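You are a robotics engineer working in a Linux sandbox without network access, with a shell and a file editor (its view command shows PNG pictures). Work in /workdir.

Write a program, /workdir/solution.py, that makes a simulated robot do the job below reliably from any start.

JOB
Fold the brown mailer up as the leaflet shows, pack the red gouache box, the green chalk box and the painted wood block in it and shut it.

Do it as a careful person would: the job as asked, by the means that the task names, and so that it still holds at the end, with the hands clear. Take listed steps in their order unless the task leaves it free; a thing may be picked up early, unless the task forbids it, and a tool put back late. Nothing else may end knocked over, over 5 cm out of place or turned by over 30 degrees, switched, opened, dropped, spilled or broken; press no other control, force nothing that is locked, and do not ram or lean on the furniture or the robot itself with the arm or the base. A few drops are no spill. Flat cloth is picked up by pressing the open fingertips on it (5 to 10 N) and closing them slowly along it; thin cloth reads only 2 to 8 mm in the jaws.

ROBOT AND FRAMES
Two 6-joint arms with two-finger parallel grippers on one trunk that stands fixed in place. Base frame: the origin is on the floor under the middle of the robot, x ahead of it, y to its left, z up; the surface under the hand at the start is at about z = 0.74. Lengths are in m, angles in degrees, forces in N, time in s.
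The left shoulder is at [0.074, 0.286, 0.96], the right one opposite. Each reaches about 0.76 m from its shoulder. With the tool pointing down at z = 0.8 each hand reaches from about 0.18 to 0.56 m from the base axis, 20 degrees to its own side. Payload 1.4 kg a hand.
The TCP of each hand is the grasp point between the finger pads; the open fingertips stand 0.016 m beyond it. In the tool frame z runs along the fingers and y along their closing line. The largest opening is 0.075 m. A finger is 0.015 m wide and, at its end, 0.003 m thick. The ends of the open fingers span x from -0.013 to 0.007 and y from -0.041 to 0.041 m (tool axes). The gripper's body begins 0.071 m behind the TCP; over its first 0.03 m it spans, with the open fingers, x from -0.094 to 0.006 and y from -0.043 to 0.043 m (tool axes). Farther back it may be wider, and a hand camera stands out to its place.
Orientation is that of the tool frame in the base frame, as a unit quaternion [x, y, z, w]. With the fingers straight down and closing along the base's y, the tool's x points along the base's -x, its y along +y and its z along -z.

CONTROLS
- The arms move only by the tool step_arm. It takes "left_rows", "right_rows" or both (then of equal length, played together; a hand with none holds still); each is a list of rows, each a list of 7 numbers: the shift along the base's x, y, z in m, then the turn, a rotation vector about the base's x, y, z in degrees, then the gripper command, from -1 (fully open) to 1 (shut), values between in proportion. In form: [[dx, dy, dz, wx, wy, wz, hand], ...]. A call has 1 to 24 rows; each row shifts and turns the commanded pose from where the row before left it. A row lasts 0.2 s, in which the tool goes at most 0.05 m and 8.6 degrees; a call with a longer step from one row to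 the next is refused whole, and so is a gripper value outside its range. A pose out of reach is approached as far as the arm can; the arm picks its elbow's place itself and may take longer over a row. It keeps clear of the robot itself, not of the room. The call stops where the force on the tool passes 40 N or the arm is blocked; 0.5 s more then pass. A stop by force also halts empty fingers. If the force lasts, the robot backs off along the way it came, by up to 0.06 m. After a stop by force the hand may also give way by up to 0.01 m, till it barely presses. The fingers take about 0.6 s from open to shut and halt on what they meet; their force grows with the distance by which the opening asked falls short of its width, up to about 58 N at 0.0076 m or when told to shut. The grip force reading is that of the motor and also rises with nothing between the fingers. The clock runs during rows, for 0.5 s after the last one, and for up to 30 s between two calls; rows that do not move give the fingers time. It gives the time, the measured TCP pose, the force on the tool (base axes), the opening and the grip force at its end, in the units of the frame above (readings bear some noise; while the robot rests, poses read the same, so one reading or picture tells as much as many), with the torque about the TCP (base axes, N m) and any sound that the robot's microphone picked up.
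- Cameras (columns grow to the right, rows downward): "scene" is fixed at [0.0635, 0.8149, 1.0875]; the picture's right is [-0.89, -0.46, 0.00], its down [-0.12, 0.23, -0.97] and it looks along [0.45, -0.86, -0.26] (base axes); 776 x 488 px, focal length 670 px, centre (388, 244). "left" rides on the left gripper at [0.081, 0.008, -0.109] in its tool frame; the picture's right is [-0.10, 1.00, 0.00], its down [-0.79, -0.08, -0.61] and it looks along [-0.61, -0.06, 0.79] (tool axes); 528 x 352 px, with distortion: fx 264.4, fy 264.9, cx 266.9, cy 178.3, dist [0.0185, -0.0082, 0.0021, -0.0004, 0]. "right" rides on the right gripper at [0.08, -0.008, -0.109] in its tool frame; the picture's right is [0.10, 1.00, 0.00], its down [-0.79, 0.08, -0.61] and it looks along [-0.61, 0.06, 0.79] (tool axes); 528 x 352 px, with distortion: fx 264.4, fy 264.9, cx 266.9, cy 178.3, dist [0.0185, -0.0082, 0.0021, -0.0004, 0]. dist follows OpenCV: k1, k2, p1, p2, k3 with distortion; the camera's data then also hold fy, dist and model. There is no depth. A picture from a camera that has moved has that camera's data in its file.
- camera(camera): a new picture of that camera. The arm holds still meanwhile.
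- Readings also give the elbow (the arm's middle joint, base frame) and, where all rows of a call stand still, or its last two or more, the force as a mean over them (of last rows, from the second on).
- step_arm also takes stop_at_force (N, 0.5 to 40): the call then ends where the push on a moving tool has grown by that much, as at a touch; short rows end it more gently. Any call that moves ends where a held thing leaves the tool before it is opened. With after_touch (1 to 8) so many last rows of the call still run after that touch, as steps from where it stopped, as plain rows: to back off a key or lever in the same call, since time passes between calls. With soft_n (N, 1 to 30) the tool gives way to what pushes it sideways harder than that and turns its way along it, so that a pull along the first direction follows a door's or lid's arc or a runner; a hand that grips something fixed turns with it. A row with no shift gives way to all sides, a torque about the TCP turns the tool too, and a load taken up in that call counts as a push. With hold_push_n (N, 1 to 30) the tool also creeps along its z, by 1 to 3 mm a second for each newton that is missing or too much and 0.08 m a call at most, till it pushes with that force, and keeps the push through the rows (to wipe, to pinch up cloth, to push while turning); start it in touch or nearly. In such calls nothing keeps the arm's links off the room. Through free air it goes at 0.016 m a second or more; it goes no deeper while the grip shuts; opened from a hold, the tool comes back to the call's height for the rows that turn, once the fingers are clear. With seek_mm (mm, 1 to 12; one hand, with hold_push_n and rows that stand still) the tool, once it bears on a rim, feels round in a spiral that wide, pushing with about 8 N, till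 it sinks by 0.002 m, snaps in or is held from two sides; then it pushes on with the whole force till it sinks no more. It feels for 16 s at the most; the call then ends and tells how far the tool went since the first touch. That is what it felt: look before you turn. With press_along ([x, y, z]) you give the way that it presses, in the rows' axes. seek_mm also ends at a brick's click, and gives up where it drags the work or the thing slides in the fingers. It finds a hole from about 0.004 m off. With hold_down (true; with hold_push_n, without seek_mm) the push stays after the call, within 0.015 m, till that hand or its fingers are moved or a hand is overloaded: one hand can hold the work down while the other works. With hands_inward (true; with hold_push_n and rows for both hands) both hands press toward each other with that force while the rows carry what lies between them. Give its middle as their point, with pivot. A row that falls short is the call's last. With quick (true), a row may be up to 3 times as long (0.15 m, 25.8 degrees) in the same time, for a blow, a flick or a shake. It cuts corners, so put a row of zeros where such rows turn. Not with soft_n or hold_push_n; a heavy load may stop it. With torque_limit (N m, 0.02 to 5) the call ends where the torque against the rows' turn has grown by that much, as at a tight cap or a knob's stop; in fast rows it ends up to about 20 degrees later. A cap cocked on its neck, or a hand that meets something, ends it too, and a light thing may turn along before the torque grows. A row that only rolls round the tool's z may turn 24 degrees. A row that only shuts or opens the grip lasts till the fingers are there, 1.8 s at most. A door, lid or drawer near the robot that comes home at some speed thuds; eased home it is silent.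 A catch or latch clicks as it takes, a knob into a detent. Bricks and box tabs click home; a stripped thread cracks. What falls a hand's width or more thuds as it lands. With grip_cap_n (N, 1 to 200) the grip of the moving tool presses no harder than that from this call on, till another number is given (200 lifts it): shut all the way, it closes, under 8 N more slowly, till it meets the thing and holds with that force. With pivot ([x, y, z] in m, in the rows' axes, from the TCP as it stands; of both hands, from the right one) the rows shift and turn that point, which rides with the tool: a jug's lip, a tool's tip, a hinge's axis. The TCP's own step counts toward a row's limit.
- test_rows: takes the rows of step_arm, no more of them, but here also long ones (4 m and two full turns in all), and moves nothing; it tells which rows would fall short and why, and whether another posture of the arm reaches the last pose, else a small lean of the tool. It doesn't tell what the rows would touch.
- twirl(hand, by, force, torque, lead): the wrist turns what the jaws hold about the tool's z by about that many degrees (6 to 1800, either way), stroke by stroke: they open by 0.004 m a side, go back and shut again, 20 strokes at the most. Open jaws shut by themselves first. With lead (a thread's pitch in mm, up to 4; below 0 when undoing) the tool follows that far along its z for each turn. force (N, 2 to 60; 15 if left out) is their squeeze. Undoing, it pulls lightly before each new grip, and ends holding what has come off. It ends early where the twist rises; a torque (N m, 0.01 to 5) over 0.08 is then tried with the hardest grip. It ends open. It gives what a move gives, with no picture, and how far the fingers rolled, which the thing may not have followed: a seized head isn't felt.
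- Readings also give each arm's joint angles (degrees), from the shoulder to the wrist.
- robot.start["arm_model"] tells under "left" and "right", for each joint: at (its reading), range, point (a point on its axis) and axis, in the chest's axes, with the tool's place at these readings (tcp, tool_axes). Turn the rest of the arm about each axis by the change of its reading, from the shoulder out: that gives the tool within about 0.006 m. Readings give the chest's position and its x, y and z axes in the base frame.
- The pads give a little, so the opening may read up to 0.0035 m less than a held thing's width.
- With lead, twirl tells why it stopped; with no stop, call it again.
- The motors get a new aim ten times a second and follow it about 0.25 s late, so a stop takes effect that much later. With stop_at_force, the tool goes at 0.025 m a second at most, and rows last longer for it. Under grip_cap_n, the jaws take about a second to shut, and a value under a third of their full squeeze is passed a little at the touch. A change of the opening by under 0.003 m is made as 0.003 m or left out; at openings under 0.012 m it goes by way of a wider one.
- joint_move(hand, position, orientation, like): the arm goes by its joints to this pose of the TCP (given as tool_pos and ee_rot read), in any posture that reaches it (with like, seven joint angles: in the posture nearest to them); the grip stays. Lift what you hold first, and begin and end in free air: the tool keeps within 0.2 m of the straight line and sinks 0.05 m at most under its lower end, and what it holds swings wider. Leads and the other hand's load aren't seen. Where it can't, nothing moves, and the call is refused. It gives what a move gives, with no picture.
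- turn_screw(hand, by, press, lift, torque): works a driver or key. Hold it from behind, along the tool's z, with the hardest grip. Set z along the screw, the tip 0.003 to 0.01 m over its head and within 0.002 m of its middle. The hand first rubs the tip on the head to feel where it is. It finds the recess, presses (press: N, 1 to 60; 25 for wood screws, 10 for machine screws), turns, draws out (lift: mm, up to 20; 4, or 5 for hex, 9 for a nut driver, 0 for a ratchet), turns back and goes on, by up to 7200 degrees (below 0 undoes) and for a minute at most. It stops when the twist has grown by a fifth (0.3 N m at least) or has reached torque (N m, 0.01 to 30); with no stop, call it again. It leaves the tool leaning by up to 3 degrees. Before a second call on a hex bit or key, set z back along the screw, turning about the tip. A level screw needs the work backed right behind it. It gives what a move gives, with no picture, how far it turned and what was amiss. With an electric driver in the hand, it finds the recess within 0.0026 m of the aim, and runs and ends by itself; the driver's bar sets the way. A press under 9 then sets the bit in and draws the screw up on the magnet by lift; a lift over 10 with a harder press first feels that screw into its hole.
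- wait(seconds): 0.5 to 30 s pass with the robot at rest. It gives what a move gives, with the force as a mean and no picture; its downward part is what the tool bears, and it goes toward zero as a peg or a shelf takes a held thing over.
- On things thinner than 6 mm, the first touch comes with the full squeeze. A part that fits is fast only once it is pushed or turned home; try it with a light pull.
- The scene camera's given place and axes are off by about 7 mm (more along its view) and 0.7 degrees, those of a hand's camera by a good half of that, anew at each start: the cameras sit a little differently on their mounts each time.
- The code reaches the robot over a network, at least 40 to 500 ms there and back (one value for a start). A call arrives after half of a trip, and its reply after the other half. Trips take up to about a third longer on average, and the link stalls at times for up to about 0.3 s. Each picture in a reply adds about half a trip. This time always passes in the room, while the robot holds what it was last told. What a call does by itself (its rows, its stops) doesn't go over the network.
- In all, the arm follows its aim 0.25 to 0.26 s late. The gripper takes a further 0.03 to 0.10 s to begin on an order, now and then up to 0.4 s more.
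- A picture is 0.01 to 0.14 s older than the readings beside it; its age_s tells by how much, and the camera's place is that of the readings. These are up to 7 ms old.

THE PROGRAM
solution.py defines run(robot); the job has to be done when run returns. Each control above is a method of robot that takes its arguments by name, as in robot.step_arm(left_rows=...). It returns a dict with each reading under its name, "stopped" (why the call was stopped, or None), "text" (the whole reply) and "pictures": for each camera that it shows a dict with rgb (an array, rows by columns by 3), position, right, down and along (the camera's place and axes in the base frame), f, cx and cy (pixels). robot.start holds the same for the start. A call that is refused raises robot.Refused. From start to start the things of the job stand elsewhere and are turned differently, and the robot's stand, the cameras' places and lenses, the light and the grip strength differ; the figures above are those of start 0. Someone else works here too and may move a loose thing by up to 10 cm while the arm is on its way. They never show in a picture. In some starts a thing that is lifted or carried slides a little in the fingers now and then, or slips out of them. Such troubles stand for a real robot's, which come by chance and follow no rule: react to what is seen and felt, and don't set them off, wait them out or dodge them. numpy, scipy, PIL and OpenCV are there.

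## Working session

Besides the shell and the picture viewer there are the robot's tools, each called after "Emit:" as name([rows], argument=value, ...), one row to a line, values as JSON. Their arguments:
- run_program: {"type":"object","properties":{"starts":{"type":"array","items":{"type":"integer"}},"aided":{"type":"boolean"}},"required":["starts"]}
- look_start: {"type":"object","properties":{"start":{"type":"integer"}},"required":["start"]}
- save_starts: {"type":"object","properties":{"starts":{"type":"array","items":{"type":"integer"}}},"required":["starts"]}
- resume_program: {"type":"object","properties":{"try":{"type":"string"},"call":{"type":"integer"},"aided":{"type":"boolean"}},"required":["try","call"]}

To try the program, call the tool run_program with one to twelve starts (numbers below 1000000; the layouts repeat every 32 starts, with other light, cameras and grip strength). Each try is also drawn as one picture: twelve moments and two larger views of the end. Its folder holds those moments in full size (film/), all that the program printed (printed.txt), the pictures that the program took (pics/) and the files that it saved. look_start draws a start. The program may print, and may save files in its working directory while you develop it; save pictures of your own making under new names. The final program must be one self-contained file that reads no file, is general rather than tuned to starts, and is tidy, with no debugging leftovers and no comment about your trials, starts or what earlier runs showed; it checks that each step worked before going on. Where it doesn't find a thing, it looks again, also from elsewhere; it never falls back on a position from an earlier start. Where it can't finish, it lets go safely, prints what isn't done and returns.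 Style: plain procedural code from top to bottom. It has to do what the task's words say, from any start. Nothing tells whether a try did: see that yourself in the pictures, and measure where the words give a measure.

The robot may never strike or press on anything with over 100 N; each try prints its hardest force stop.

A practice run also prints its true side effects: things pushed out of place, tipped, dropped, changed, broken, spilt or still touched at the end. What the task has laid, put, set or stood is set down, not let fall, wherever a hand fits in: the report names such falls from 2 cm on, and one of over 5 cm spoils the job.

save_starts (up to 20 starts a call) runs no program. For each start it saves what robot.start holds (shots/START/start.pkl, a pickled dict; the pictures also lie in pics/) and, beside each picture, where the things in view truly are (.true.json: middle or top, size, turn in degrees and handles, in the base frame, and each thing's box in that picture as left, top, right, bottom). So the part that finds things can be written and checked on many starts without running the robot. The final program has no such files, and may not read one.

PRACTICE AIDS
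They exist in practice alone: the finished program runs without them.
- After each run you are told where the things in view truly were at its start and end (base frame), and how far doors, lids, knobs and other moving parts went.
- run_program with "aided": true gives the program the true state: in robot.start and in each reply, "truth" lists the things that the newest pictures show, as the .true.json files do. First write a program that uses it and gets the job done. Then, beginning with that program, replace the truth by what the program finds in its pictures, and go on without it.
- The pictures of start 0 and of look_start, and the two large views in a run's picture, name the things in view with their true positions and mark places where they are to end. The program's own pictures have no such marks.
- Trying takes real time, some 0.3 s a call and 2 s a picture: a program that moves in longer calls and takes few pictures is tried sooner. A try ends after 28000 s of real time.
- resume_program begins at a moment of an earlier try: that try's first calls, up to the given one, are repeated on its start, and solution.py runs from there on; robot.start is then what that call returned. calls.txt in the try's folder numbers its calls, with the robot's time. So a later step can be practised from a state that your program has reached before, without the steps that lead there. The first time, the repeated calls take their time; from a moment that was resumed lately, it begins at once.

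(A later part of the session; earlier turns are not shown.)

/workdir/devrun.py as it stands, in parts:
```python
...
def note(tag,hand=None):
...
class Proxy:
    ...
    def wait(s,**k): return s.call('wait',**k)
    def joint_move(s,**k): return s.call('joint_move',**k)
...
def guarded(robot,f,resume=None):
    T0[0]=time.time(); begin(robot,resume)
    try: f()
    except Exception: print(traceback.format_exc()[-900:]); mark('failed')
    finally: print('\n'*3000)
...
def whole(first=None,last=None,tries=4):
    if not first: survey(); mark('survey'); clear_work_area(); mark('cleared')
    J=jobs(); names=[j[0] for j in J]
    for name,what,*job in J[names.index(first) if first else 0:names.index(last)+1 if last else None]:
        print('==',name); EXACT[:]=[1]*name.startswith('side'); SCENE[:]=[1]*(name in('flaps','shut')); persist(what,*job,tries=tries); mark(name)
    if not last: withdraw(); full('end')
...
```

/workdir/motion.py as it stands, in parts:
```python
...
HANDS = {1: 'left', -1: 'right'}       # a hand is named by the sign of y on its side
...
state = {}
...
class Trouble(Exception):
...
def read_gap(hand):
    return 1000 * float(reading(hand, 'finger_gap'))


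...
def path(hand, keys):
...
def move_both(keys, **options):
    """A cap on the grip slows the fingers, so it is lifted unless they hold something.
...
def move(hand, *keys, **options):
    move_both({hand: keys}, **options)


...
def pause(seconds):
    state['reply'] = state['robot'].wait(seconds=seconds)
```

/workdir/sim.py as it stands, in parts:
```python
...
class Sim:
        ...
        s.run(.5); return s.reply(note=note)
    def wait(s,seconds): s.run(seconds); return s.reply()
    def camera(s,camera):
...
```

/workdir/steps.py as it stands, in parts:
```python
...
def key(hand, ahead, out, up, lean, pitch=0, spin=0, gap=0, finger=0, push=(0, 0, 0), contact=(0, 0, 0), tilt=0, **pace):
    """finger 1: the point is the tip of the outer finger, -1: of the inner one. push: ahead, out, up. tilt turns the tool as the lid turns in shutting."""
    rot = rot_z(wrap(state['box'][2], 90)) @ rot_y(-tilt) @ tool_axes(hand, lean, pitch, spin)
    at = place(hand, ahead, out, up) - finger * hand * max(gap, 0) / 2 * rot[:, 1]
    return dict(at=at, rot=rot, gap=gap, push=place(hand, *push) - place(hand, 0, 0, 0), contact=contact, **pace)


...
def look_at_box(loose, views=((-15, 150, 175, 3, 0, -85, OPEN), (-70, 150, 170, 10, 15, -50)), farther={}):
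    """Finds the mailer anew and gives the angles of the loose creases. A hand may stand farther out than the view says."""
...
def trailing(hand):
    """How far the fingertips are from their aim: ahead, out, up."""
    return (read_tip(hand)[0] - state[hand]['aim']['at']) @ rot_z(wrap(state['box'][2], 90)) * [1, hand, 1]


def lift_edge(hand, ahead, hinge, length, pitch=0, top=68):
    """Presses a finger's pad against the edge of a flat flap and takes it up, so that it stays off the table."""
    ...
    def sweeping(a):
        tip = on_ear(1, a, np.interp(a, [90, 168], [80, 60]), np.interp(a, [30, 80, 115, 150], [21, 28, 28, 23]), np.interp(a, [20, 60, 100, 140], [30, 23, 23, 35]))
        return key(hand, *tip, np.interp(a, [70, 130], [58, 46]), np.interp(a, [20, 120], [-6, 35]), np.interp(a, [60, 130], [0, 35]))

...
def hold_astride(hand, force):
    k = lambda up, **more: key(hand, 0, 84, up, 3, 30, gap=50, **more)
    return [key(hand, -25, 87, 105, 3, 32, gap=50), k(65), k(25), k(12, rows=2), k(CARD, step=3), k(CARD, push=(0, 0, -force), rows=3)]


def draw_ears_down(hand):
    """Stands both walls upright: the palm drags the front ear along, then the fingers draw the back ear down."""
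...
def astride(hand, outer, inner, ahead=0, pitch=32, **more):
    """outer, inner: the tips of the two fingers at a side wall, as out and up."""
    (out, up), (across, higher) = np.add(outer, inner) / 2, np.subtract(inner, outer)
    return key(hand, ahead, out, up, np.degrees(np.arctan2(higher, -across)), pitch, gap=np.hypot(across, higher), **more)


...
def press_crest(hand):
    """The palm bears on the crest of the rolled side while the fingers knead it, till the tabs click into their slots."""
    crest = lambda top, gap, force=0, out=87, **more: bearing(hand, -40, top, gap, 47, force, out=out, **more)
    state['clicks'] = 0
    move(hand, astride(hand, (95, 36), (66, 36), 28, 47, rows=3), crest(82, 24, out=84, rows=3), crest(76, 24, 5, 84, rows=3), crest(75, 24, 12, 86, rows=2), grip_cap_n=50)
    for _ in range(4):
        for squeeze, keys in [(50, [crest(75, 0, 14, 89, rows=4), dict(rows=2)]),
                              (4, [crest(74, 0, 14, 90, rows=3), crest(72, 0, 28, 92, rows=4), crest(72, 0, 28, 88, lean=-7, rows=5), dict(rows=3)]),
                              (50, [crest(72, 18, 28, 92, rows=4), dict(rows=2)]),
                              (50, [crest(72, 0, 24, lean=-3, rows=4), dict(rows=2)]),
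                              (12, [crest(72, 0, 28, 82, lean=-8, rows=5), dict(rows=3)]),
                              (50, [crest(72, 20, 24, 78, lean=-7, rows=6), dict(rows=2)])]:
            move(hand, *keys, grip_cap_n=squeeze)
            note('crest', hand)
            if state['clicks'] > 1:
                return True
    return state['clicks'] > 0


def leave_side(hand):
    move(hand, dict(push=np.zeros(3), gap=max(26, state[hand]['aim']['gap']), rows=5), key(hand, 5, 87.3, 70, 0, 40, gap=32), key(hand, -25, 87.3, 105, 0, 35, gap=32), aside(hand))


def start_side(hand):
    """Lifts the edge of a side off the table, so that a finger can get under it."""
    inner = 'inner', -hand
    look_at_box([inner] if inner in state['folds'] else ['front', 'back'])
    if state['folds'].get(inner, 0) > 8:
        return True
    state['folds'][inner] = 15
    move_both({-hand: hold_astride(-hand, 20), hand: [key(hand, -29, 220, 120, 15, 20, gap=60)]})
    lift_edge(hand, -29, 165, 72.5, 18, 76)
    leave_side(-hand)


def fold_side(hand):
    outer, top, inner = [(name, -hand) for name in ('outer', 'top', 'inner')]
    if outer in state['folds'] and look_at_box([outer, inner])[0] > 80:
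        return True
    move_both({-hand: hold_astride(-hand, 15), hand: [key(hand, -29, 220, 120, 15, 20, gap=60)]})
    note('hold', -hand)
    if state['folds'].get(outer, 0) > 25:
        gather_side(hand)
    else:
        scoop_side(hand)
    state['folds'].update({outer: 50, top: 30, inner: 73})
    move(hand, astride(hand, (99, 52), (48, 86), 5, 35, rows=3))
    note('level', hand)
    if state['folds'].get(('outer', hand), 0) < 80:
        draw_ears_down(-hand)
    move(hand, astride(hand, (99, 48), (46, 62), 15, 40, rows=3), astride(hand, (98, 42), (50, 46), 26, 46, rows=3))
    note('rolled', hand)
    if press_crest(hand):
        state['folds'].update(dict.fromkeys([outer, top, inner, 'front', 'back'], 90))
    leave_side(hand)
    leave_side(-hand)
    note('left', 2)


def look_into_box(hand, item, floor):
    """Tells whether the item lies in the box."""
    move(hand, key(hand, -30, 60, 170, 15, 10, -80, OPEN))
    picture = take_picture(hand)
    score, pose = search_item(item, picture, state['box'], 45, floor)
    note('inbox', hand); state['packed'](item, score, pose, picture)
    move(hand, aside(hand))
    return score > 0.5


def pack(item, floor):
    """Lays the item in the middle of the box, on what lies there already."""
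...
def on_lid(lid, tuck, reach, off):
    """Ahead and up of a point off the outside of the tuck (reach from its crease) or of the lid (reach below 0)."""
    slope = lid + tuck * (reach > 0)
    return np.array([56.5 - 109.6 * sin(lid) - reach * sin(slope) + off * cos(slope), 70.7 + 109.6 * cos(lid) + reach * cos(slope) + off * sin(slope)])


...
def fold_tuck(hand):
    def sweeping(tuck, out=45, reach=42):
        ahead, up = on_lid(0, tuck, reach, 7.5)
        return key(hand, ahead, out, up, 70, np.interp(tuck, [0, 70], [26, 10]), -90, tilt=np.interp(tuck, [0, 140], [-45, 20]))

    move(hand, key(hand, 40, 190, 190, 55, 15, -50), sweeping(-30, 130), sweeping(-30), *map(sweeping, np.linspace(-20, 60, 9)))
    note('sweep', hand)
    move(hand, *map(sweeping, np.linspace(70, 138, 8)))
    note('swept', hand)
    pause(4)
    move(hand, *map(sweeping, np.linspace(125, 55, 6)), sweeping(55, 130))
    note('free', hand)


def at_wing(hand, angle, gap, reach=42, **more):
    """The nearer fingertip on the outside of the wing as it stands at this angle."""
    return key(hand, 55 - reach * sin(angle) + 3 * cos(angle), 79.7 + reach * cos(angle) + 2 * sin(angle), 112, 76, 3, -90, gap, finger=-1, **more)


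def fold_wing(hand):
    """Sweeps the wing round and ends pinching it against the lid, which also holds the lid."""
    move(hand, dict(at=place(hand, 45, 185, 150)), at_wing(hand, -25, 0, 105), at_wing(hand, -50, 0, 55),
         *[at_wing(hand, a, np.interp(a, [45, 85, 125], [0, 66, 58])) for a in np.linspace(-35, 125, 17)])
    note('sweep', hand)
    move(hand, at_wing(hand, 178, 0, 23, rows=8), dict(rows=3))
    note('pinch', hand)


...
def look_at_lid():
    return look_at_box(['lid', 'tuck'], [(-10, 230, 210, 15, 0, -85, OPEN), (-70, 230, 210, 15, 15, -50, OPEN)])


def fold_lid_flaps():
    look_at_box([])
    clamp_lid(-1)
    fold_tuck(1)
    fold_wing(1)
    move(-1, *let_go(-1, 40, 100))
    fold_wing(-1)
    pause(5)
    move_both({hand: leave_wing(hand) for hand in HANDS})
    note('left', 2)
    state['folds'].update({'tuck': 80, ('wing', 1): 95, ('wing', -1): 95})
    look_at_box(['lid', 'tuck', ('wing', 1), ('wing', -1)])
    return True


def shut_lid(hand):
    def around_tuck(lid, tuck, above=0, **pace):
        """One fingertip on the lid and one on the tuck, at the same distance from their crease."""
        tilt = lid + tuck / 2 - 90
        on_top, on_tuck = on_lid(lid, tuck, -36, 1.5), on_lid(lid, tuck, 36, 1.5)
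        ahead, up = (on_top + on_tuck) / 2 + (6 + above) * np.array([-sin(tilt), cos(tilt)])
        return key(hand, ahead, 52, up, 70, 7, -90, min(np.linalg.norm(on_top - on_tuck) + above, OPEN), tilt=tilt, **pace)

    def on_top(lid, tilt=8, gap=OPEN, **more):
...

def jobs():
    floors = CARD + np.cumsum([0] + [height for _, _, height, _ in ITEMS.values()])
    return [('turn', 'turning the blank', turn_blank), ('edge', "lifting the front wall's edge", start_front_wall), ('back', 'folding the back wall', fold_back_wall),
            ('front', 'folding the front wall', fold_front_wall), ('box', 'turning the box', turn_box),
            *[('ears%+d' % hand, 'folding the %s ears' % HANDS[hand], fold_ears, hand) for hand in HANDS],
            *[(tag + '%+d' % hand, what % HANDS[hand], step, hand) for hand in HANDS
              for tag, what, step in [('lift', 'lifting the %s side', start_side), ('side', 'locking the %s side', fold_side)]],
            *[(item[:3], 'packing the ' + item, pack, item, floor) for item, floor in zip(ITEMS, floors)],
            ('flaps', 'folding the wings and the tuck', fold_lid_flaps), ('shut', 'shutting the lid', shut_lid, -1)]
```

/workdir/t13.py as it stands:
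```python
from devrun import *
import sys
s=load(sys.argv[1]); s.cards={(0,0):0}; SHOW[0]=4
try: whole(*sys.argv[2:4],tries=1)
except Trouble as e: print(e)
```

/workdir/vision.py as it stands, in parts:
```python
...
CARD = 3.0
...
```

```bash
cd /workdir && python3 - <<'E'
s=open('steps.py').read()
a=s.index("def start_side"); b=s.index("def look_into_box")
s=s[:a]+'''def fold_side(hand):
    """First lifts the side's edge off the table, so that a finger can get under it. Then rolls the side over the ears and locks it."""
    outer, top, inner = [(name, -hand) for name in ('outer', 'top', 'inner')]
    clicked = state['folds'].get(top) == 90
    look_at_box([outer, inner] if inner in state['folds'] else ['front', 'back'])
    folds = state['folds']
    if clicked and folds[outer] > 75:
        folds.update({outer: 90, inner: 90})
        return True
    flat = folds.get(outer, 0) < 25 and folds.get(inner, 0) < 8
    move_both({-hand: hold_astride(-hand, 20 if flat else 15), hand: [key(hand, -29, 220, 120, 15, 20, gap=60)]})
    note('hold', -hand)
    if flat:
        folds.update({outer: 0, inner: 15})
        lift_edge(hand, -29, 165, 72.5, 18, 76)
        leave_side(-hand)
        return False
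    (gather_side if folds[outer] > 25 else scoop_side)(hand)
    folds.update({outer: 50, top: 30, inner: 73})
    state['clicks'] = 0
    move(hand, astride(hand, (99, 52), (48, 86), 5, 35, rows=3))
    note('level', hand)
    if folds.get(('top', hand)) != 90:
        draw_ears_down(-hand)
    move(hand, astride(hand, (99, 48), (46, 62), 15, 40, rows=3), astride(hand, (98, 42), (50, 46), 26, 46, rows=3))
    note('rolled', hand)
    press_crest(hand)
    leave_side(hand)
    leave_side(-hand)
    note('left', 2)
    if state['clicks']:
        folds.update(dict.fromkeys([outer, top, inner, 'front', 'back', ('front ear', -hand), ('back ear', -hand)], 90))


'''+s[b:]
s=s.replace("""            *[(tag + '%+d' % hand, what % HANDS[hand], step, hand) for hand in HANDS
              for tag, what, step in [('lift', 'lifting the %s side', start_side), ('side', 'locking the %s side', fold_side)]],""","""            *[('side%+d' % hand, 'locking the %s side' % HANDS[hand], fold_side, hand) for hand in HANDS],""")
s=s.replace("""    state['clicks'] = 0
    move(hand, astride(hand, (95, 36)""","""    move(hand, astride(hand, (95, 36)""")
s=s.replace("""            if state['clicks'] > 1:
                return True
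    return state['clicks'] > 0
""","""            if state['clicks'] or read_gap(hand) < 2 * CARD:
                return
""")
open('steps.py','w').write(s)
s=open('sim.py').read()
s=s.replace("    def wait(s,seconds):","    def joint_move(s,**k): return s.wait(.5)\n    def wait(s,seconds):")
open('sim.py','w').write(s)
E
cat > solution.py <<'E'
import sys,os; sys.path.insert(0,'/workdir')
from devrun import *
def go(): state['adrift']=True; whole('pai',tries=1)
def run(robot): guarded(robot,go,('058_start0','gre'))
E
time python3 t13.py d23_ears-1 side+1 2>&1 | cut -c1-150 | grep -v crest
```

```text
== side+1
180 368 look   F=82 B=86 T=5 rbe=95 rfe=101 rW=3 lbe=92 lfe=84 lW=3  {} <>
         agree 838/1 front 83/82 back 88/86 err[ 0.1933 -0.8779 -0.2244] 
181 372 hold   r e(-1,4,4) w1 F(-1,-1,26) g50  {rf-1|rO 25} <>
182 377 press  l e(-4,-5,-1) w1 F(-1,11,6) g61  {rf-1|rO 31 lf1|table 40 lf1|lI 12} <>
184 384 top    l e(-4,-6,-3) w2 F(-1,1,2) g60 lt=7 lI=73  {lf1|table 8 lf1|lI 12 rf-1|rO 35} <>
192 395 look   lt=2 lI=40 box(-1,1,0)  {rf-1|rO 34} <>
         agree 851/1 outer-1 -2/0 inner-1 45/40 err[ 1.0106 -0.9747 -0.2427] 
193 400 hold   r e(-1,4,4) w1 F(-1,0,21) g50  {rf-1|rO 21} <>
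195 408 in     l e(-6,-1,-2) w1 F(-1,1,0) g58 lfe=90 lO=90 lt=5 lI=52  {rf-1|rO 31} <>
196 410 level  l e(-2,-5,3) w2 F(-1,0,1) g61 lt=9 lI=70  {rf-1|rO 23 lf1|lO 5} <>
198 414 drag   r e(-2,3,-4) w1 F(-1,0,3) g28 F=92 rfe=93  {rf-1|rO 21} <>
200 418 stroke r e(8,-2,6) w3 F(-4,3,16) g3 F=88 B=88 rbe=91 rfe=91 box(1,0,0)  {rbody|rfe 5 rf1|rbe 12 rf1|rfe 4 rf-1|rbe 10} <>
201 420 rolled l e(-1,-7,3) w2 F(-1,0,1) g48 B=92 rbe=89 rfe=88 lt=11 lI=116 lW=0 box(4,2,-2)  {rf1|rbe 7 rf-1|rbe 7 lf1|lO 5} <lW|lt 4>
206 435 left   l e(-1,3,-3) w2 F(0,0,0) g0 r e(3,4,0) w1 F(0,0,0) g7 B=87 lt=90 lI=90 box(4,-2,-2) CLEAR32  {lbody|lt 27 lf-1|lI 8 rf1|rbe 4 rf-1|rbe 
locking the left side
real	0m36.420s
user	0m36.055s
sys	0m0.194s
```

```bash
cd /workdir && time python3 t13.py d23_gre pai 2>&1 | cut -c1-190
```

```text
== pai
299 641 look   F=86 B=86 T=5 rbe=90 rfe=90 rO=90 rt=90 rI=90 rW=2 lbe=90 lfe=90 lO=90 lt=90 lI=90  {} <>
         agree 393/1  err[-0.1282  0.0379 -0.851 ] 
303 652 hover  l e(1,0,0) w1 F(0,0,0) g75  {} <>
         paint score 1.00 at [289.6401 488.9344 120.3755] err [ 2.6401 -2.0656 -0.6245] grip [  1.     120.3755  33.    ]
304 657 grasp  l e(-1,-1,-1) w1 F(0,0,0) g50  {lf-1|painted wood block 12 lf1|painted wood block 12} <>
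307 667 carry  l e(6,1,1) w1 F(0,0,0) g50  {lf1|painted wood block 12 lf-1|painted wood block 12} <>
308 670 down   l e(2,4,1) w1 F(0,0,1) g50  {lf1|painted wood block 12 lf-1|painted wood block 12} <>
311 676 inbox  l e(2,1,1) w1 F(0,0,0) g75  {lf1|painted wood block 12 lf-1|painted wood block 12} <>
         paint score 1.09 err [-3.0481  4.8053 -1.4   ] from box [5.8967 7.2469 0.3   ] [(44, 0)]
MARK pai call 312 real 1798516379
== flaps
318 685 look   box(1,0,0)  {} <>
         agree 736/1  err[-1.1895 -0.4428 -0.3178] 
320 692 clamp  r e(-2,-3,-3) w1 F(0,0,0) g3 B=90 Lid=2 rW=0 box(0,2,-2)  {rf-1|Lid 14 rf1|Lid 18} <>
321 697 sweep  l e(5,1,0) w1 F(1,1,1) g0 T=54  {rf1|Lid 6 rf-1|Lid 5} <>
322 699 swept  l e(1,0,7) w1 F(0,2,2) g0 T=128  {rf1|Lid 7 rf-1|Lid 7 rf-1|rW 5} <>
324 706 free   l e(3,4,2) w1 F(0,0,0) g0 T=79  {rf1|Lid 7 rf1|rW 4 rf-1|Lid 6 rf-1|rW 4} <>
326 712 sweep  l e(1,1,-1) w1 F(0,1,-1) g58 lW=122 box(1,2,-2)  {rf1|Lid 11 rf-1|Lid 8 rf-1|rW 5} <>
327 715 pinch  l e(2,-3,0) w1 F(-3,3,-2) g3 rW=5 lW=180 box(-1,-6,2)  {lf-1|lW 8 rf1|Lid 30 rf1|rW 5 rf-1|Lid 18 rf-1|rW 11 lf1|Lid 35 lf1|lW 23 lf-1|Lid 51} <>
329 722 sweep  r e(-2,1,-3) w0 F(0,1,0) g58 rW=127  {lf1|Lid 20 lf1|lW 13 lf-1|Lid 35 lf-1|lW 7 rf1|Lid 29 rf-1|Lid 10 rf-1|rW 7} <>
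330 725 pinch  r e(0,-2,-1) w1 F(-2,6,-1) g3 rW=180 box(-3,1,-1) tilt1  {lf1|Lid 28 lf1|lW 18 lf-1|Lid 53 lf-1|lW 7 rf1|rW 8 rf-1|Lid 25 rf-1|rW 17 rf1|Lid 54} <>
332 734 left   l e(3,-1,3) w2 F(0,0,0) g0 r e(2,-1,2) w1 F(0,0,0) g0 B=86 rW=114 lW=116  {lf1|Lid 28 lf1|lW 18 lf-1|Lid 52 lf-1|lW 6 rf1|Lid 52 rf1|rW 7 rf-1|Lid 17 rf-1|rW 11} <>
338 739 look   box(1,0,0)  {} <>
         agree 772/1 lid -7/2 tuck 84/78 wing+1 118/114 wing-1 122/116 err[-1.0567 -0.4362 -0.3911] 
MARK flaps call 338 real 1798516424
== shut
344 743 look    {} <>
         agree 1143/1 lid -7/2 tuck 83/78 err[-0.331  -0.7055 -0.2775] 
346 750 V      r e(-3,-1,6) w1 F(0,1,2) g38 B=92 Lid=8 T=113  {} <>
347 752 L48    r e(-5,-2,0) w2 F(-1,1,1) g38 Lid=50  {} <>
348 753 L55    r e(-5,-3,0) w2 F(-1,1,1) g38 Lid=57  {} <>
349 754 L66    r e(-6,-3,-1) w2 F(-1,1,1) g38 Lid=67 T=112  {} <>
350 758 open   r e(6,-1,6) w2 F(0,1,1) g75 T=102 box(2,2,0)  {} <>
351 760 down   r e(0,1,-5) w1 F(-1,2,7) g75 Lid=90 T=90  {rf-1|Lid 9} <>
353 768 free   r e(2,1,1) w1 F(0,0,0) g0 Lid=88  {rf-1|Lid 9} <>
359 773 look   box(-1,1,0)  {} <>
         agree 961/1 lid 78/88 tuck 86/91 err[ 0.8305 -0.6586  0.1478] 
MARK shut call 359 real 1798516448
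368 783 end    F=84 B=91 Lid=88 T=91 rbe=90 rfe=90 rO=90 rt=90 rI=90 rW=113 lbe=90 lfe=90 lO=90 lt=90 lI=90 lW=115  {} <>
real	1m28.137s
user	1m24.898s
sys	0m0.437s
```

Emit:
resume_program(try="058_start0", call=303, aided=true)

```text
start 0: the program ran to its end; ended at 911 s after 76 calls; force stops 2, the hardest at 41 N; side effects: none; picture: runs/059_start0/film.png
truly, at the start (base frame, m): brown mailer middle [0.508, -0.066, 0.741], turned 19.0 degrees; red gouache box middle [0.404, -0.341, 0.748], turned 2.0 degrees; brown mailer inside top [0.507, -0.062, 0.743], turned 19.0 degrees; green chalk box middle [0.543, -0.325, 0.748], turned -10.0 degrees; painted wood block middle [0.441, 0.316, 0.748], turned -42.0 degrees; brown mailer left inner wall middle [0.319, -0.132, 0.741], turned to 0.0 degrees (shut 90.0, open 0.0); brown mailer left wall top middle [0.354, -0.12, 0.741], turned to 0.0 degrees (shut 90.0, open 0.0); brown mailer left lid wing middle [0.349, 0.07, 0.741], turned to 0.0 degrees (shut 90.0, open 0.0); brown mailer left outer wall middle [0.389, -0.107, 0.741], turned to -0.0 degrees (shut 90.0, open 0.0); brown mailer left front ear middle [0.431, -0.188, 0.741], turned to -0.0 degrees (shut 90.0, open 0.0); brown mailer left back ear middle [0.372, -0.018, 0.741], turned to 0.0 degrees (shut 90.0, open 0.0); brown mailer lid middle [0.448, 0.104, 0.741], turned to -0.0 degrees (shut 90.0, open 0.0); brown mailer tuck flap middle [0.42, 0.185, 0.741], turned to -0.0 degrees (shut 90.0, open 0.0); brown mailer back wall middle [0.478, 0.02, 0.741], turned to -0.0 degrees (shut 90.0, open 0.0); brown mailer front wall middle [0.538, -0.152, 0.741], turned to 0.0 degrees (shut 90.0, open 0.0); brown mailer right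 lid wing middle [0.548, 0.139, 0.741], turned to 0.0 degrees (shut 90.0, open 0.0)
truly, at the end (base frame, m): red gouache box middle [0.42, -0.001, 0.751], turned 14.0 degrees; green chalk box middle [0.409, -0.001, 0.768], turned 10.0 degrees; painted wood block middle [0.411, 0.0, 0.784], turned 7.0 degrees; brown mailer right wall top middle [0.424, -0.087, 0.81], turned to 91.7 degrees (shut 90.0, open 0.0); brown mailer right lid wing middle [0.418, -0.074, 0.822], turned to 102.8 degrees (shut 90.0, open 0.0); brown mailer right outer wall middle [0.424, -0.091, 0.776], turned to 89.6 degrees (shut 90.0, open 0.0); brown mailer right inner wall middle [0.423, -0.084, 0.776], turned to 87.7 degrees (shut 90.0, open 0.0); brown mailer tuck flap middle [0.351, -0.008, 0.862], turned to 57.9 degrees (shut 90.0, open 0.0); brown mailer lid middle [0.423, 0.001, 0.842], turned to 53.5 degrees (shut 90.0, open 0.0); brown mailer front wall middle [0.358, -0.007, 0.776], turned to 90.9 degrees (shut 90.0, open 0.0); brown mailer back wall middle [0.469, 0.007, 0.776], turned to 91.1 degrees (shut 90.0, open 0.0); brown mailer left wall top middle [0.402, 0.087, 0.81], turned to 93.4 degrees (shut 90.0, open 0.0); brown mailer left lid wing middle [0.4, 0.072, 0.822], turned to 103.0 degrees (shut 90.0, open 0.0); brown mailer left outer wall middle [0.402, 0.09, 0.776], turned to 89.6 degrees (shut 90.0, open 0.0); brown mailer left inner wall middle [0.403, 0.083, 0.776], turned to 86.0 degrees (shut 90.0, open 0.0)
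truly, parts that move: brown mailer left inner wall turns from 90 (shut) to 0 (open) degrees: 0 at the start, 0 to 105.9 on the way, 86 at the end; brown mailer left wall top turns from 90 (shut) to 0 (open) degrees: 0 at the start, -0.4 to 95.1 on the way, 93.4 at the end; brown mailer left lid wing turns from 90 (shut) to 0 (open) degrees: 0 at the start, 0 to 172 on the way, 103 at the end; brown mailer left outer wall turns from 90 (shut) to 0 (open) degrees: -0 at the start, -0 to 94.1 on the way, 89.6 at the end; brown mailer left front ear turns from 90 (shut) to 0 (open) degrees: -0 at the start, -1 to 169 on the way, 89.5 at the end; brown mailer left back ear turns from 90 (shut) to 0 (open) degrees: 0 at the start, -1.3 to 151.6 on the way, 89.5 at the end; brown mailer lid turns from 90 (shut) to 0 (open) degrees: -0 at the start, -0.8 to 85.8 on the way, 53.5 at the end; brown mailer tuck flap turns from 90 (shut) to 0 (open) degrees: -0 at the start, -0 to 121.3 on the way, 57.9 at the end
```

```bash
cd /workdir && ./last 190
```

```text
/workdir/runs/059_start0
== pai
307 732 regain l e(-3,2,-9) w1 F(0,0,0) g0 lt=94 rt=92 lfe=90 rfe=90 lO=90 rO=90 lI=86 rI=88 lbe=90 box(2,-5,0)
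308 733 regain r e(0,4,0) w3 F(-1,1,-1) g0
308 733 look   box(3,-5,-1)
         agree 414/1  err[-3.2  4.8  0.5] 
311 740 hover  l e(-3,-2,-2) w1 F(2,0,-1) g75
         paint score 0.92 at [403.1 370.    1. ] err [-10.9   2.   -0. ] grip [ 1.  1. 33.]
312 747 grasp  l e(-2,0,-1) w1 F(-2,1,5) g50
314 753 carry  l e(1,0,-4) w0 F(-2,3,0) g50 F=89 B=90
315 756 down   l e(-1,1,2) w1 F(0,-1,4) g50
318 761 inbox  l e(-1,1,-3) w0 F(0,0,-2) g74 T=7
         paint score 1.08 err [ 1.8  3.8 -1. ] from box [ 1.  1. -1.] [(44, 0)]
MARK pai call 319 real 252
== flaps
326 772 look   rbe=90
         agree 791/1  err[-3.7  4.6  0.4] 
328 782 clamp  r e(0,1,-4) w1 F(1,2,4) g3 rW=2 box(6,-2,-2)
329 787 sweep  l e(13,1,9) w3 F(5,1,2) g0 T=36 box(4,-1,-1)
330 790 swept  l e(-5,-6,8) w3 F(-2,1,4) g0 T=121
332 797 free   l e(-1,3,-1) w1 F(-4,-1,0) g0 T=70 box(6,0,-2)
334 804 sweep  l e(-3,5,-7) w2 F(-2,3,2) g59 lW=120 box(0,0,-1)
335 808 pinch  l e(0,2,-7) w1 F(-5,4,1) g5 rW=6 lW=172 box(3,-5,1)
337 816 sweep  r e(0,3,-5) w1 F(-2,2,1) g57 rW=127 box(2,-13,4)
338 825 pinch  r e(6,4,-4) w2 F(-1,3,2) g8 rW=172
340 835 left   l e(0,-2,-1) w1 F(0,0,-2) g0 r e(-1,-3,-1) w1 F(0,1,-2) g0 rW=103 lW=104 box(8,-10,3)
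347 840 look   box(4,-4,0)
         agree 747/1 lid -1/-0 tuck 77/70 wing+1 59/103 wing-1 95/104 err[-3.5  4.2  0.3]  WRONG wing+1
MARK flaps call 347 real 1179
== shut
354 848 look   box(5,-4,0)
         agree 1101/1 lid 1/-0 tuck 63/70 err[-5.   4.4  0.1] 
356 857 V      r e(-1,-1,10) w2 F(3,1,2) g37 T=105 Lid=9 B=91 margin0
357 860 L48    r e(-5,-4,4) w2 F(-1,2,4) g37 T=107 Lid=46 box(6,-1,0)
358 861 L55    r e(-3,-5,4) w2 F(-1,1,4) g37 Lid=53 box(9,0,0)
359 863 L66    r e(-1,-5,16) w4 F(0,1,5) g37 Lid=56 box(11,1,0)
360 866 open   r e(6,-3,10) w4 F(2,0,1) g75 T=70 Lid=65
361 868 down   r e(1,-1,0) w1 F(2,-2,7) g75 T=60 Lid=85
363 878 free   r e(4,0,1) w1 F(-3,-1,0) g0 T=63 Lid=52 box(10,-4,-1)
370 883 look   box(7,-4,0)
         agree 884/1 lid 58/52 tuck 22/63 err[-6.5  4.2 -0.1]  WRONG tuck
372 892 V      r e(-6,-1,-3) w2 F(-1,1,3) g38 T=74 Lid=58
373 893 L48    r e(-4,0,-4) w1 F(-1,0,2) g38 Lid=61
374 894 L55    r e(-6,0,-6) w2 F(-1,1,1) g38 Lid=65
375 896 L66    r e(-6,0,-3) w1 F(0,1,2) g38 Lid=72
376 900 open   r e(4,0,3) w2 F(1,0,0) g75 T=70 Lid=74
377 902 down   r e(2,0,0) w1 F(0,0,7) g75 T=58 Lid=85
379 911 free   r e(6,1,3) w2 F(-3,-1,0) g0 Lid=54 F=91
Traceback (most recent call last):
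  File "/workdir/devrun.py", line 82, in guarded
    try: f()
         ~^^
  File "solution.py", line 3, in go
    def go(): state['adrift']=True; whole('pai',tries=1)
                                    ~~~~~^^^^^^^^^^^^^^^
  File "/workdir/devrun.py", line 167, in whole
    print('==',name); EXACT[:]=[1]*name.startswith('side'); SCENE[:]=[1]*(name in('flaps','shut')); persist(what,*job,tries=tries); mark(name)
                                                                                                    ~~~~~~~^^^^^^^^^^^^^^^^^^^^^^^
  File "/workdir/steps.py", line 73, in persist
    raise Trouble(what)
motion.Trouble: shutting the lid
MARK failed call 379 real 1812
```

View /workdir/runs/059_start0/film.png

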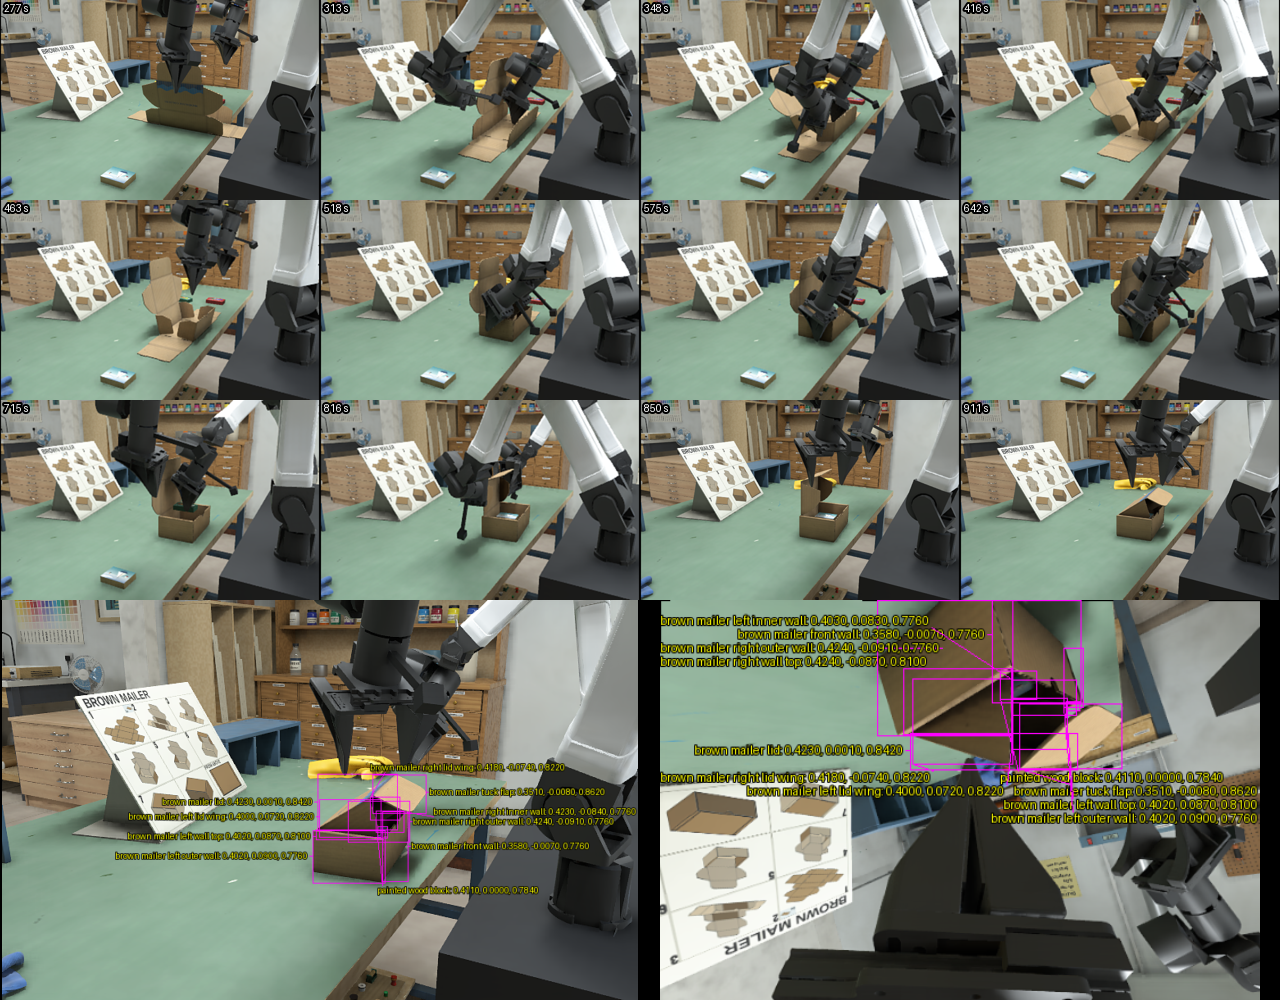

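```bash
cd /workdir; ls runs/059_start0/film runs/059_start0/pics | tr '\n' ' '; ls v | tr '\n' ' '
```

```text
a.png all.png f.png f0.png f1.png f2.png f3.png fr.png i.png leaf.png o1.txt p.png rect.png s.png 
```

```bash
cd /workdir && python3 - <<'E'
s=open('steps.py').read()
s=s.replace("""np.linspace(70, 138, 8)))
    note('swept', hand)
    pause(4)
    move(hand, *map(sweeping, np.linspace(125, 55, 6)), sweeping(55, 130))""","""np.linspace(70, 130, 8)))
    note('swept', hand)
    pause(2)
    move(hand, *map(sweeping, np.linspace(120, 45, 6)), sweeping(45, 130))""")
s=s.replace("""    move(hand, at_wing(hand, 178, 0, 23, rows=8), dict(rows=3))
    note('pinch', hand)
""","""    move(hand, at_wing(hand, 178, 4, 23, rows=8))
    pause(1)
    note('pinch', hand)
    move(hand, at_wing(hand, 155, 14, 23, rows=3))
    note('eased', hand)
""")
s=s.replace("""    fold_wing(-1)
    pause(5)
""","""    fold_wing(-1)
""")
a=s.index("def shut_lid"); b=s.index("def jobs")
s=s[:a]+'''def around_tuck(hand, lid, tuck, above=0, **pace):
    """One fingertip on the lid and one on the tuck, at the same distance from their crease."""
    tilt, force = lid + tuck / 2 - 90, np.interp(tuck, [85, 105], [0, 2.5])
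    on_top, on_tuck = on_lid(lid, tuck, -36, 1.5), on_lid(lid, tuck, 36, 1.5)
    ahead, up = (on_top + on_tuck) / 2 + (6 + above) * np.array([-sin(tilt), cos(tilt)])
    return key(hand, ahead, 52, up, 70, 7, -90, min(np.linalg.norm(on_top - on_tuck) + above, OPEN), push=(force * sin(tilt), 0, -force * cos(tilt)), tilt=tilt, **pace)


def on_top_of_lid(hand, lid, tilt=8, gap=OPEN, **more):
    ahead, up = on_lid(lid, 0, -36, 1.5) + 6 * np.array([-sin(tilt), cos(tilt)])
    return key(hand, ahead, 52, up, 70, 7, -90, gap, finger=1, tilt=tilt, **more)


def lead_tuck_in(hand, first):
    """Pinches the tuck towards the lid and lowers both till the tuck's edge is behind the front wall. If it lands on the wall, pinches harder."""
    move(hand, key(hand, 40 - first, 170, 220, 55, 15, -50, 60), around_tuck(hand, first, 85, 45), around_tuck(hand, first, 85, 10, step=12),
         around_tuck(hand, first + 2, 95, rows=4), around_tuck(hand, max(first, 10), 122, rows=6), grip_cap_n=8)
    note('V', hand)
    for tuck in (130, 140, 150):
        move(hand, *[around_tuck(hand, lid, tuck) for lid in np.linspace(max(first, 15), 46, 8)], grip_cap_n=8)
        note('L46', hand)
        lag = trailing(hand)[2]
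        move(hand, *[around_tuck(hand, lid, tuck) for lid in range(48, 67, 2)], grip_cap_n=8)
        note('L66', hand)
        if trailing(hand)[2] < lag + 6:
            return
        first = 30
    raise Trouble('the tuck did not pass the front wall')


def shut_lid(hand):
    first = look_at_lid()[0]
    if first > 72:
        return True
    state['folds'].update(lid=30, tuck=65)
    lead_tuck_in(hand, np.clip(first, 0, 45))
    state['folds'].update(lid=90, tuck=90)
    on_top = lambda *pose, **more: on_top_of_lid(hand, *pose, **more)
    move(hand, on_top(71, 22, 42, rows=5), on_top(75, gap=56, rows=5), on_top(78, rows=4))
    note('open', hand)
    move(hand, *map(on_top, range(81, 91, 3)), on_top(91, push=(0, 0, -7), rows=3))
    note('down', hand)
    pause(8)
    move(hand, on_top(90, rows=2), on_top(84, rows=4), on_top(70, rows=3), key(hand, -30, 170, 130, 50, 15, -50))
    note('free', hand)


'''+s[b:]
open('steps.py','w').write(s)
E
time python3 t13.py d23_pai flaps 2>&1 | cut -c1-150
```

```text
== flaps
314 679 look   F=86 B=86 T=5 rbe=90 rfe=90 rO=90 rt=90 rI=90 rW=2 lbe=90 lfe=90 lO=90 lt=90 lI=90 box(1,1,0)  {} <>
         agree 722/1  err[-1.1405 -0.5073 -0.3965] 
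316 686 clamp  r e(-2,-3,-3) w1 F(0,0,0) g3 B=90 Lid=2 rW=0 box(-1,2,-2)  {rf-1|rW 8 rf-1|Lid 9 rf1|Lid 6 rf1|rW 5} <>
317 691 sweep  l e(5,1,0) w1 F(1,1,1) g0 T=54  {rf1|Lid 6 rf-1|Lid 5} <>
318 694 swept  l e(3,0,8) w1 F(-1,2,2) g0 T=120  {rf1|Lid 7 rf1|rW 4 rf-1|Lid 7 rf-1|rW 5} <>
320 698 free   l e(3,4,2) w1 F(0,0,0) g0 T=72  {rf1|Lid 7 rf-1|Lid 6 rf-1|rW 4} <>
322 704 sweep  l e(0,1,-1) w1 F(0,1,0) g58 lW=122  {rf1|Lid 16 rf1|rW 4 rf-1|Lid 8 rf-1|rW 5} <>
324 708 pinch  l e(6,1,0) w2 F(2,1,0) g5 lW=180  {lf-1|lW 6 rf1|Lid 29 rf1|rW 4 rf-1|Lid 13 rf-1|rW 8 lf1|Lid 8} <>
325 709 eased  l e(5,0,-2) w2 F(2,-1,0) g14 lW=159 box(0,4,-2)  {lf1|Lid 5 lf-1|lW 5 rf1|Lid 22 rf-1|Lid 12 rf-1|rW 8} <>
327 716 sweep  r e(-1,1,-2) w0 F(0,1,0) g58 B=92 rW=6 lW=173 box(-18,20,-15)  {rf1|Lid 11 rf1|rW 4 rf-1|Lid 7 rf-1|rW 4} <>
329 719 pinch  r e(0,-1,0) w1 F(0,0,0) g4 rW=3  {} <>
330 721 eased  r e(0,0,1) w0 F(0,0,0) g14  {} <>
331 725 left   l e(3,-1,3) w2 F(0,0,0) g0 r e(2,-2,2) w1 F(0,0,0) g0 B=90 lW=111 box(-18,17,-17)  {} <>
337 729 look   box(1,0,1)  {} <>
         agree 822/1 lid -0/2 tuck 74/71 wing+1 2/3 wing-1 98/111 err[-0.8345  0.3117 -1.0049] 
MARK flaps call 337 real 1798521891
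== shut
343 734 look   margin1  {} <>
         agree 1190/1 lid 0/2 tuck 73/71 err[-1.1674  0.5568 -0.285 ] 
344 740 V      r e(-12,-1,0) w3 F(-1,1,4) g38 B=92 Lid=17 T=114  {rf1|T 7 rf-1|Lid 5} <>
345 742 L46    r e(-9,2,-11) w3 F(-2,0,2) g38 Lid=57 rW=-10 box(5,-6,0)  {rf1|T 8 rf-1|Lid 8} <rW|rt 11>
346 745 L66    r e(0,4,-7) w7 F(-1,0,1) g35 Lid=70 rW=-21 box(9,-10,1) margin-3  {rf1|T 8 rf-1|Lid 8} <rW|rt 12>
347 748 open   r e(8,-4,10) w3 F(1,0,1) g75 Lid=68 T=102 box(10,-6,-1) tilt1 margin-2  {rf1|T 14 rf-1|Lid 14} <T|lW 6 rW|rt 11>
348 750 down   r e(2,0,-1) w1 F(-2,5,11) g75 Lid=89 T=91 rW=-30 box(6,-7,1)  {rf-1|Lid 16} <rW|rt 28 rbe|rI 8 rfe|rI 4>
350 762 free   r e(4,0,1) w1 F(0,0,0) g0 Lid=86 T=92 box(3,-7,3)  {rf-1|Lid 13} <rfe|rI 5 rW|rt 18 rbe|rI 9>
356 767 look   box(-1,-1,0) margin2  {} <rW|rt 10 rbe|rI 4>
         agree 977/1 lid 80/86 tuck 87/93 err[0.631  0.6973 0.4289] 
MARK shut call 356 real 1798521923
365 777 end    F=85 B=91 Lid=86 T=93 rbe=90 rfe=90 rO=89 rt=90 rI=90 rW=-30 lbe=90 lfe=90 lO=90 lt=90 lI=90 lW=111  {} <rW|rt 10 rbe|rI 4>
real	1m19.349s
user	1m17.510s
sys	0m0.457s
```

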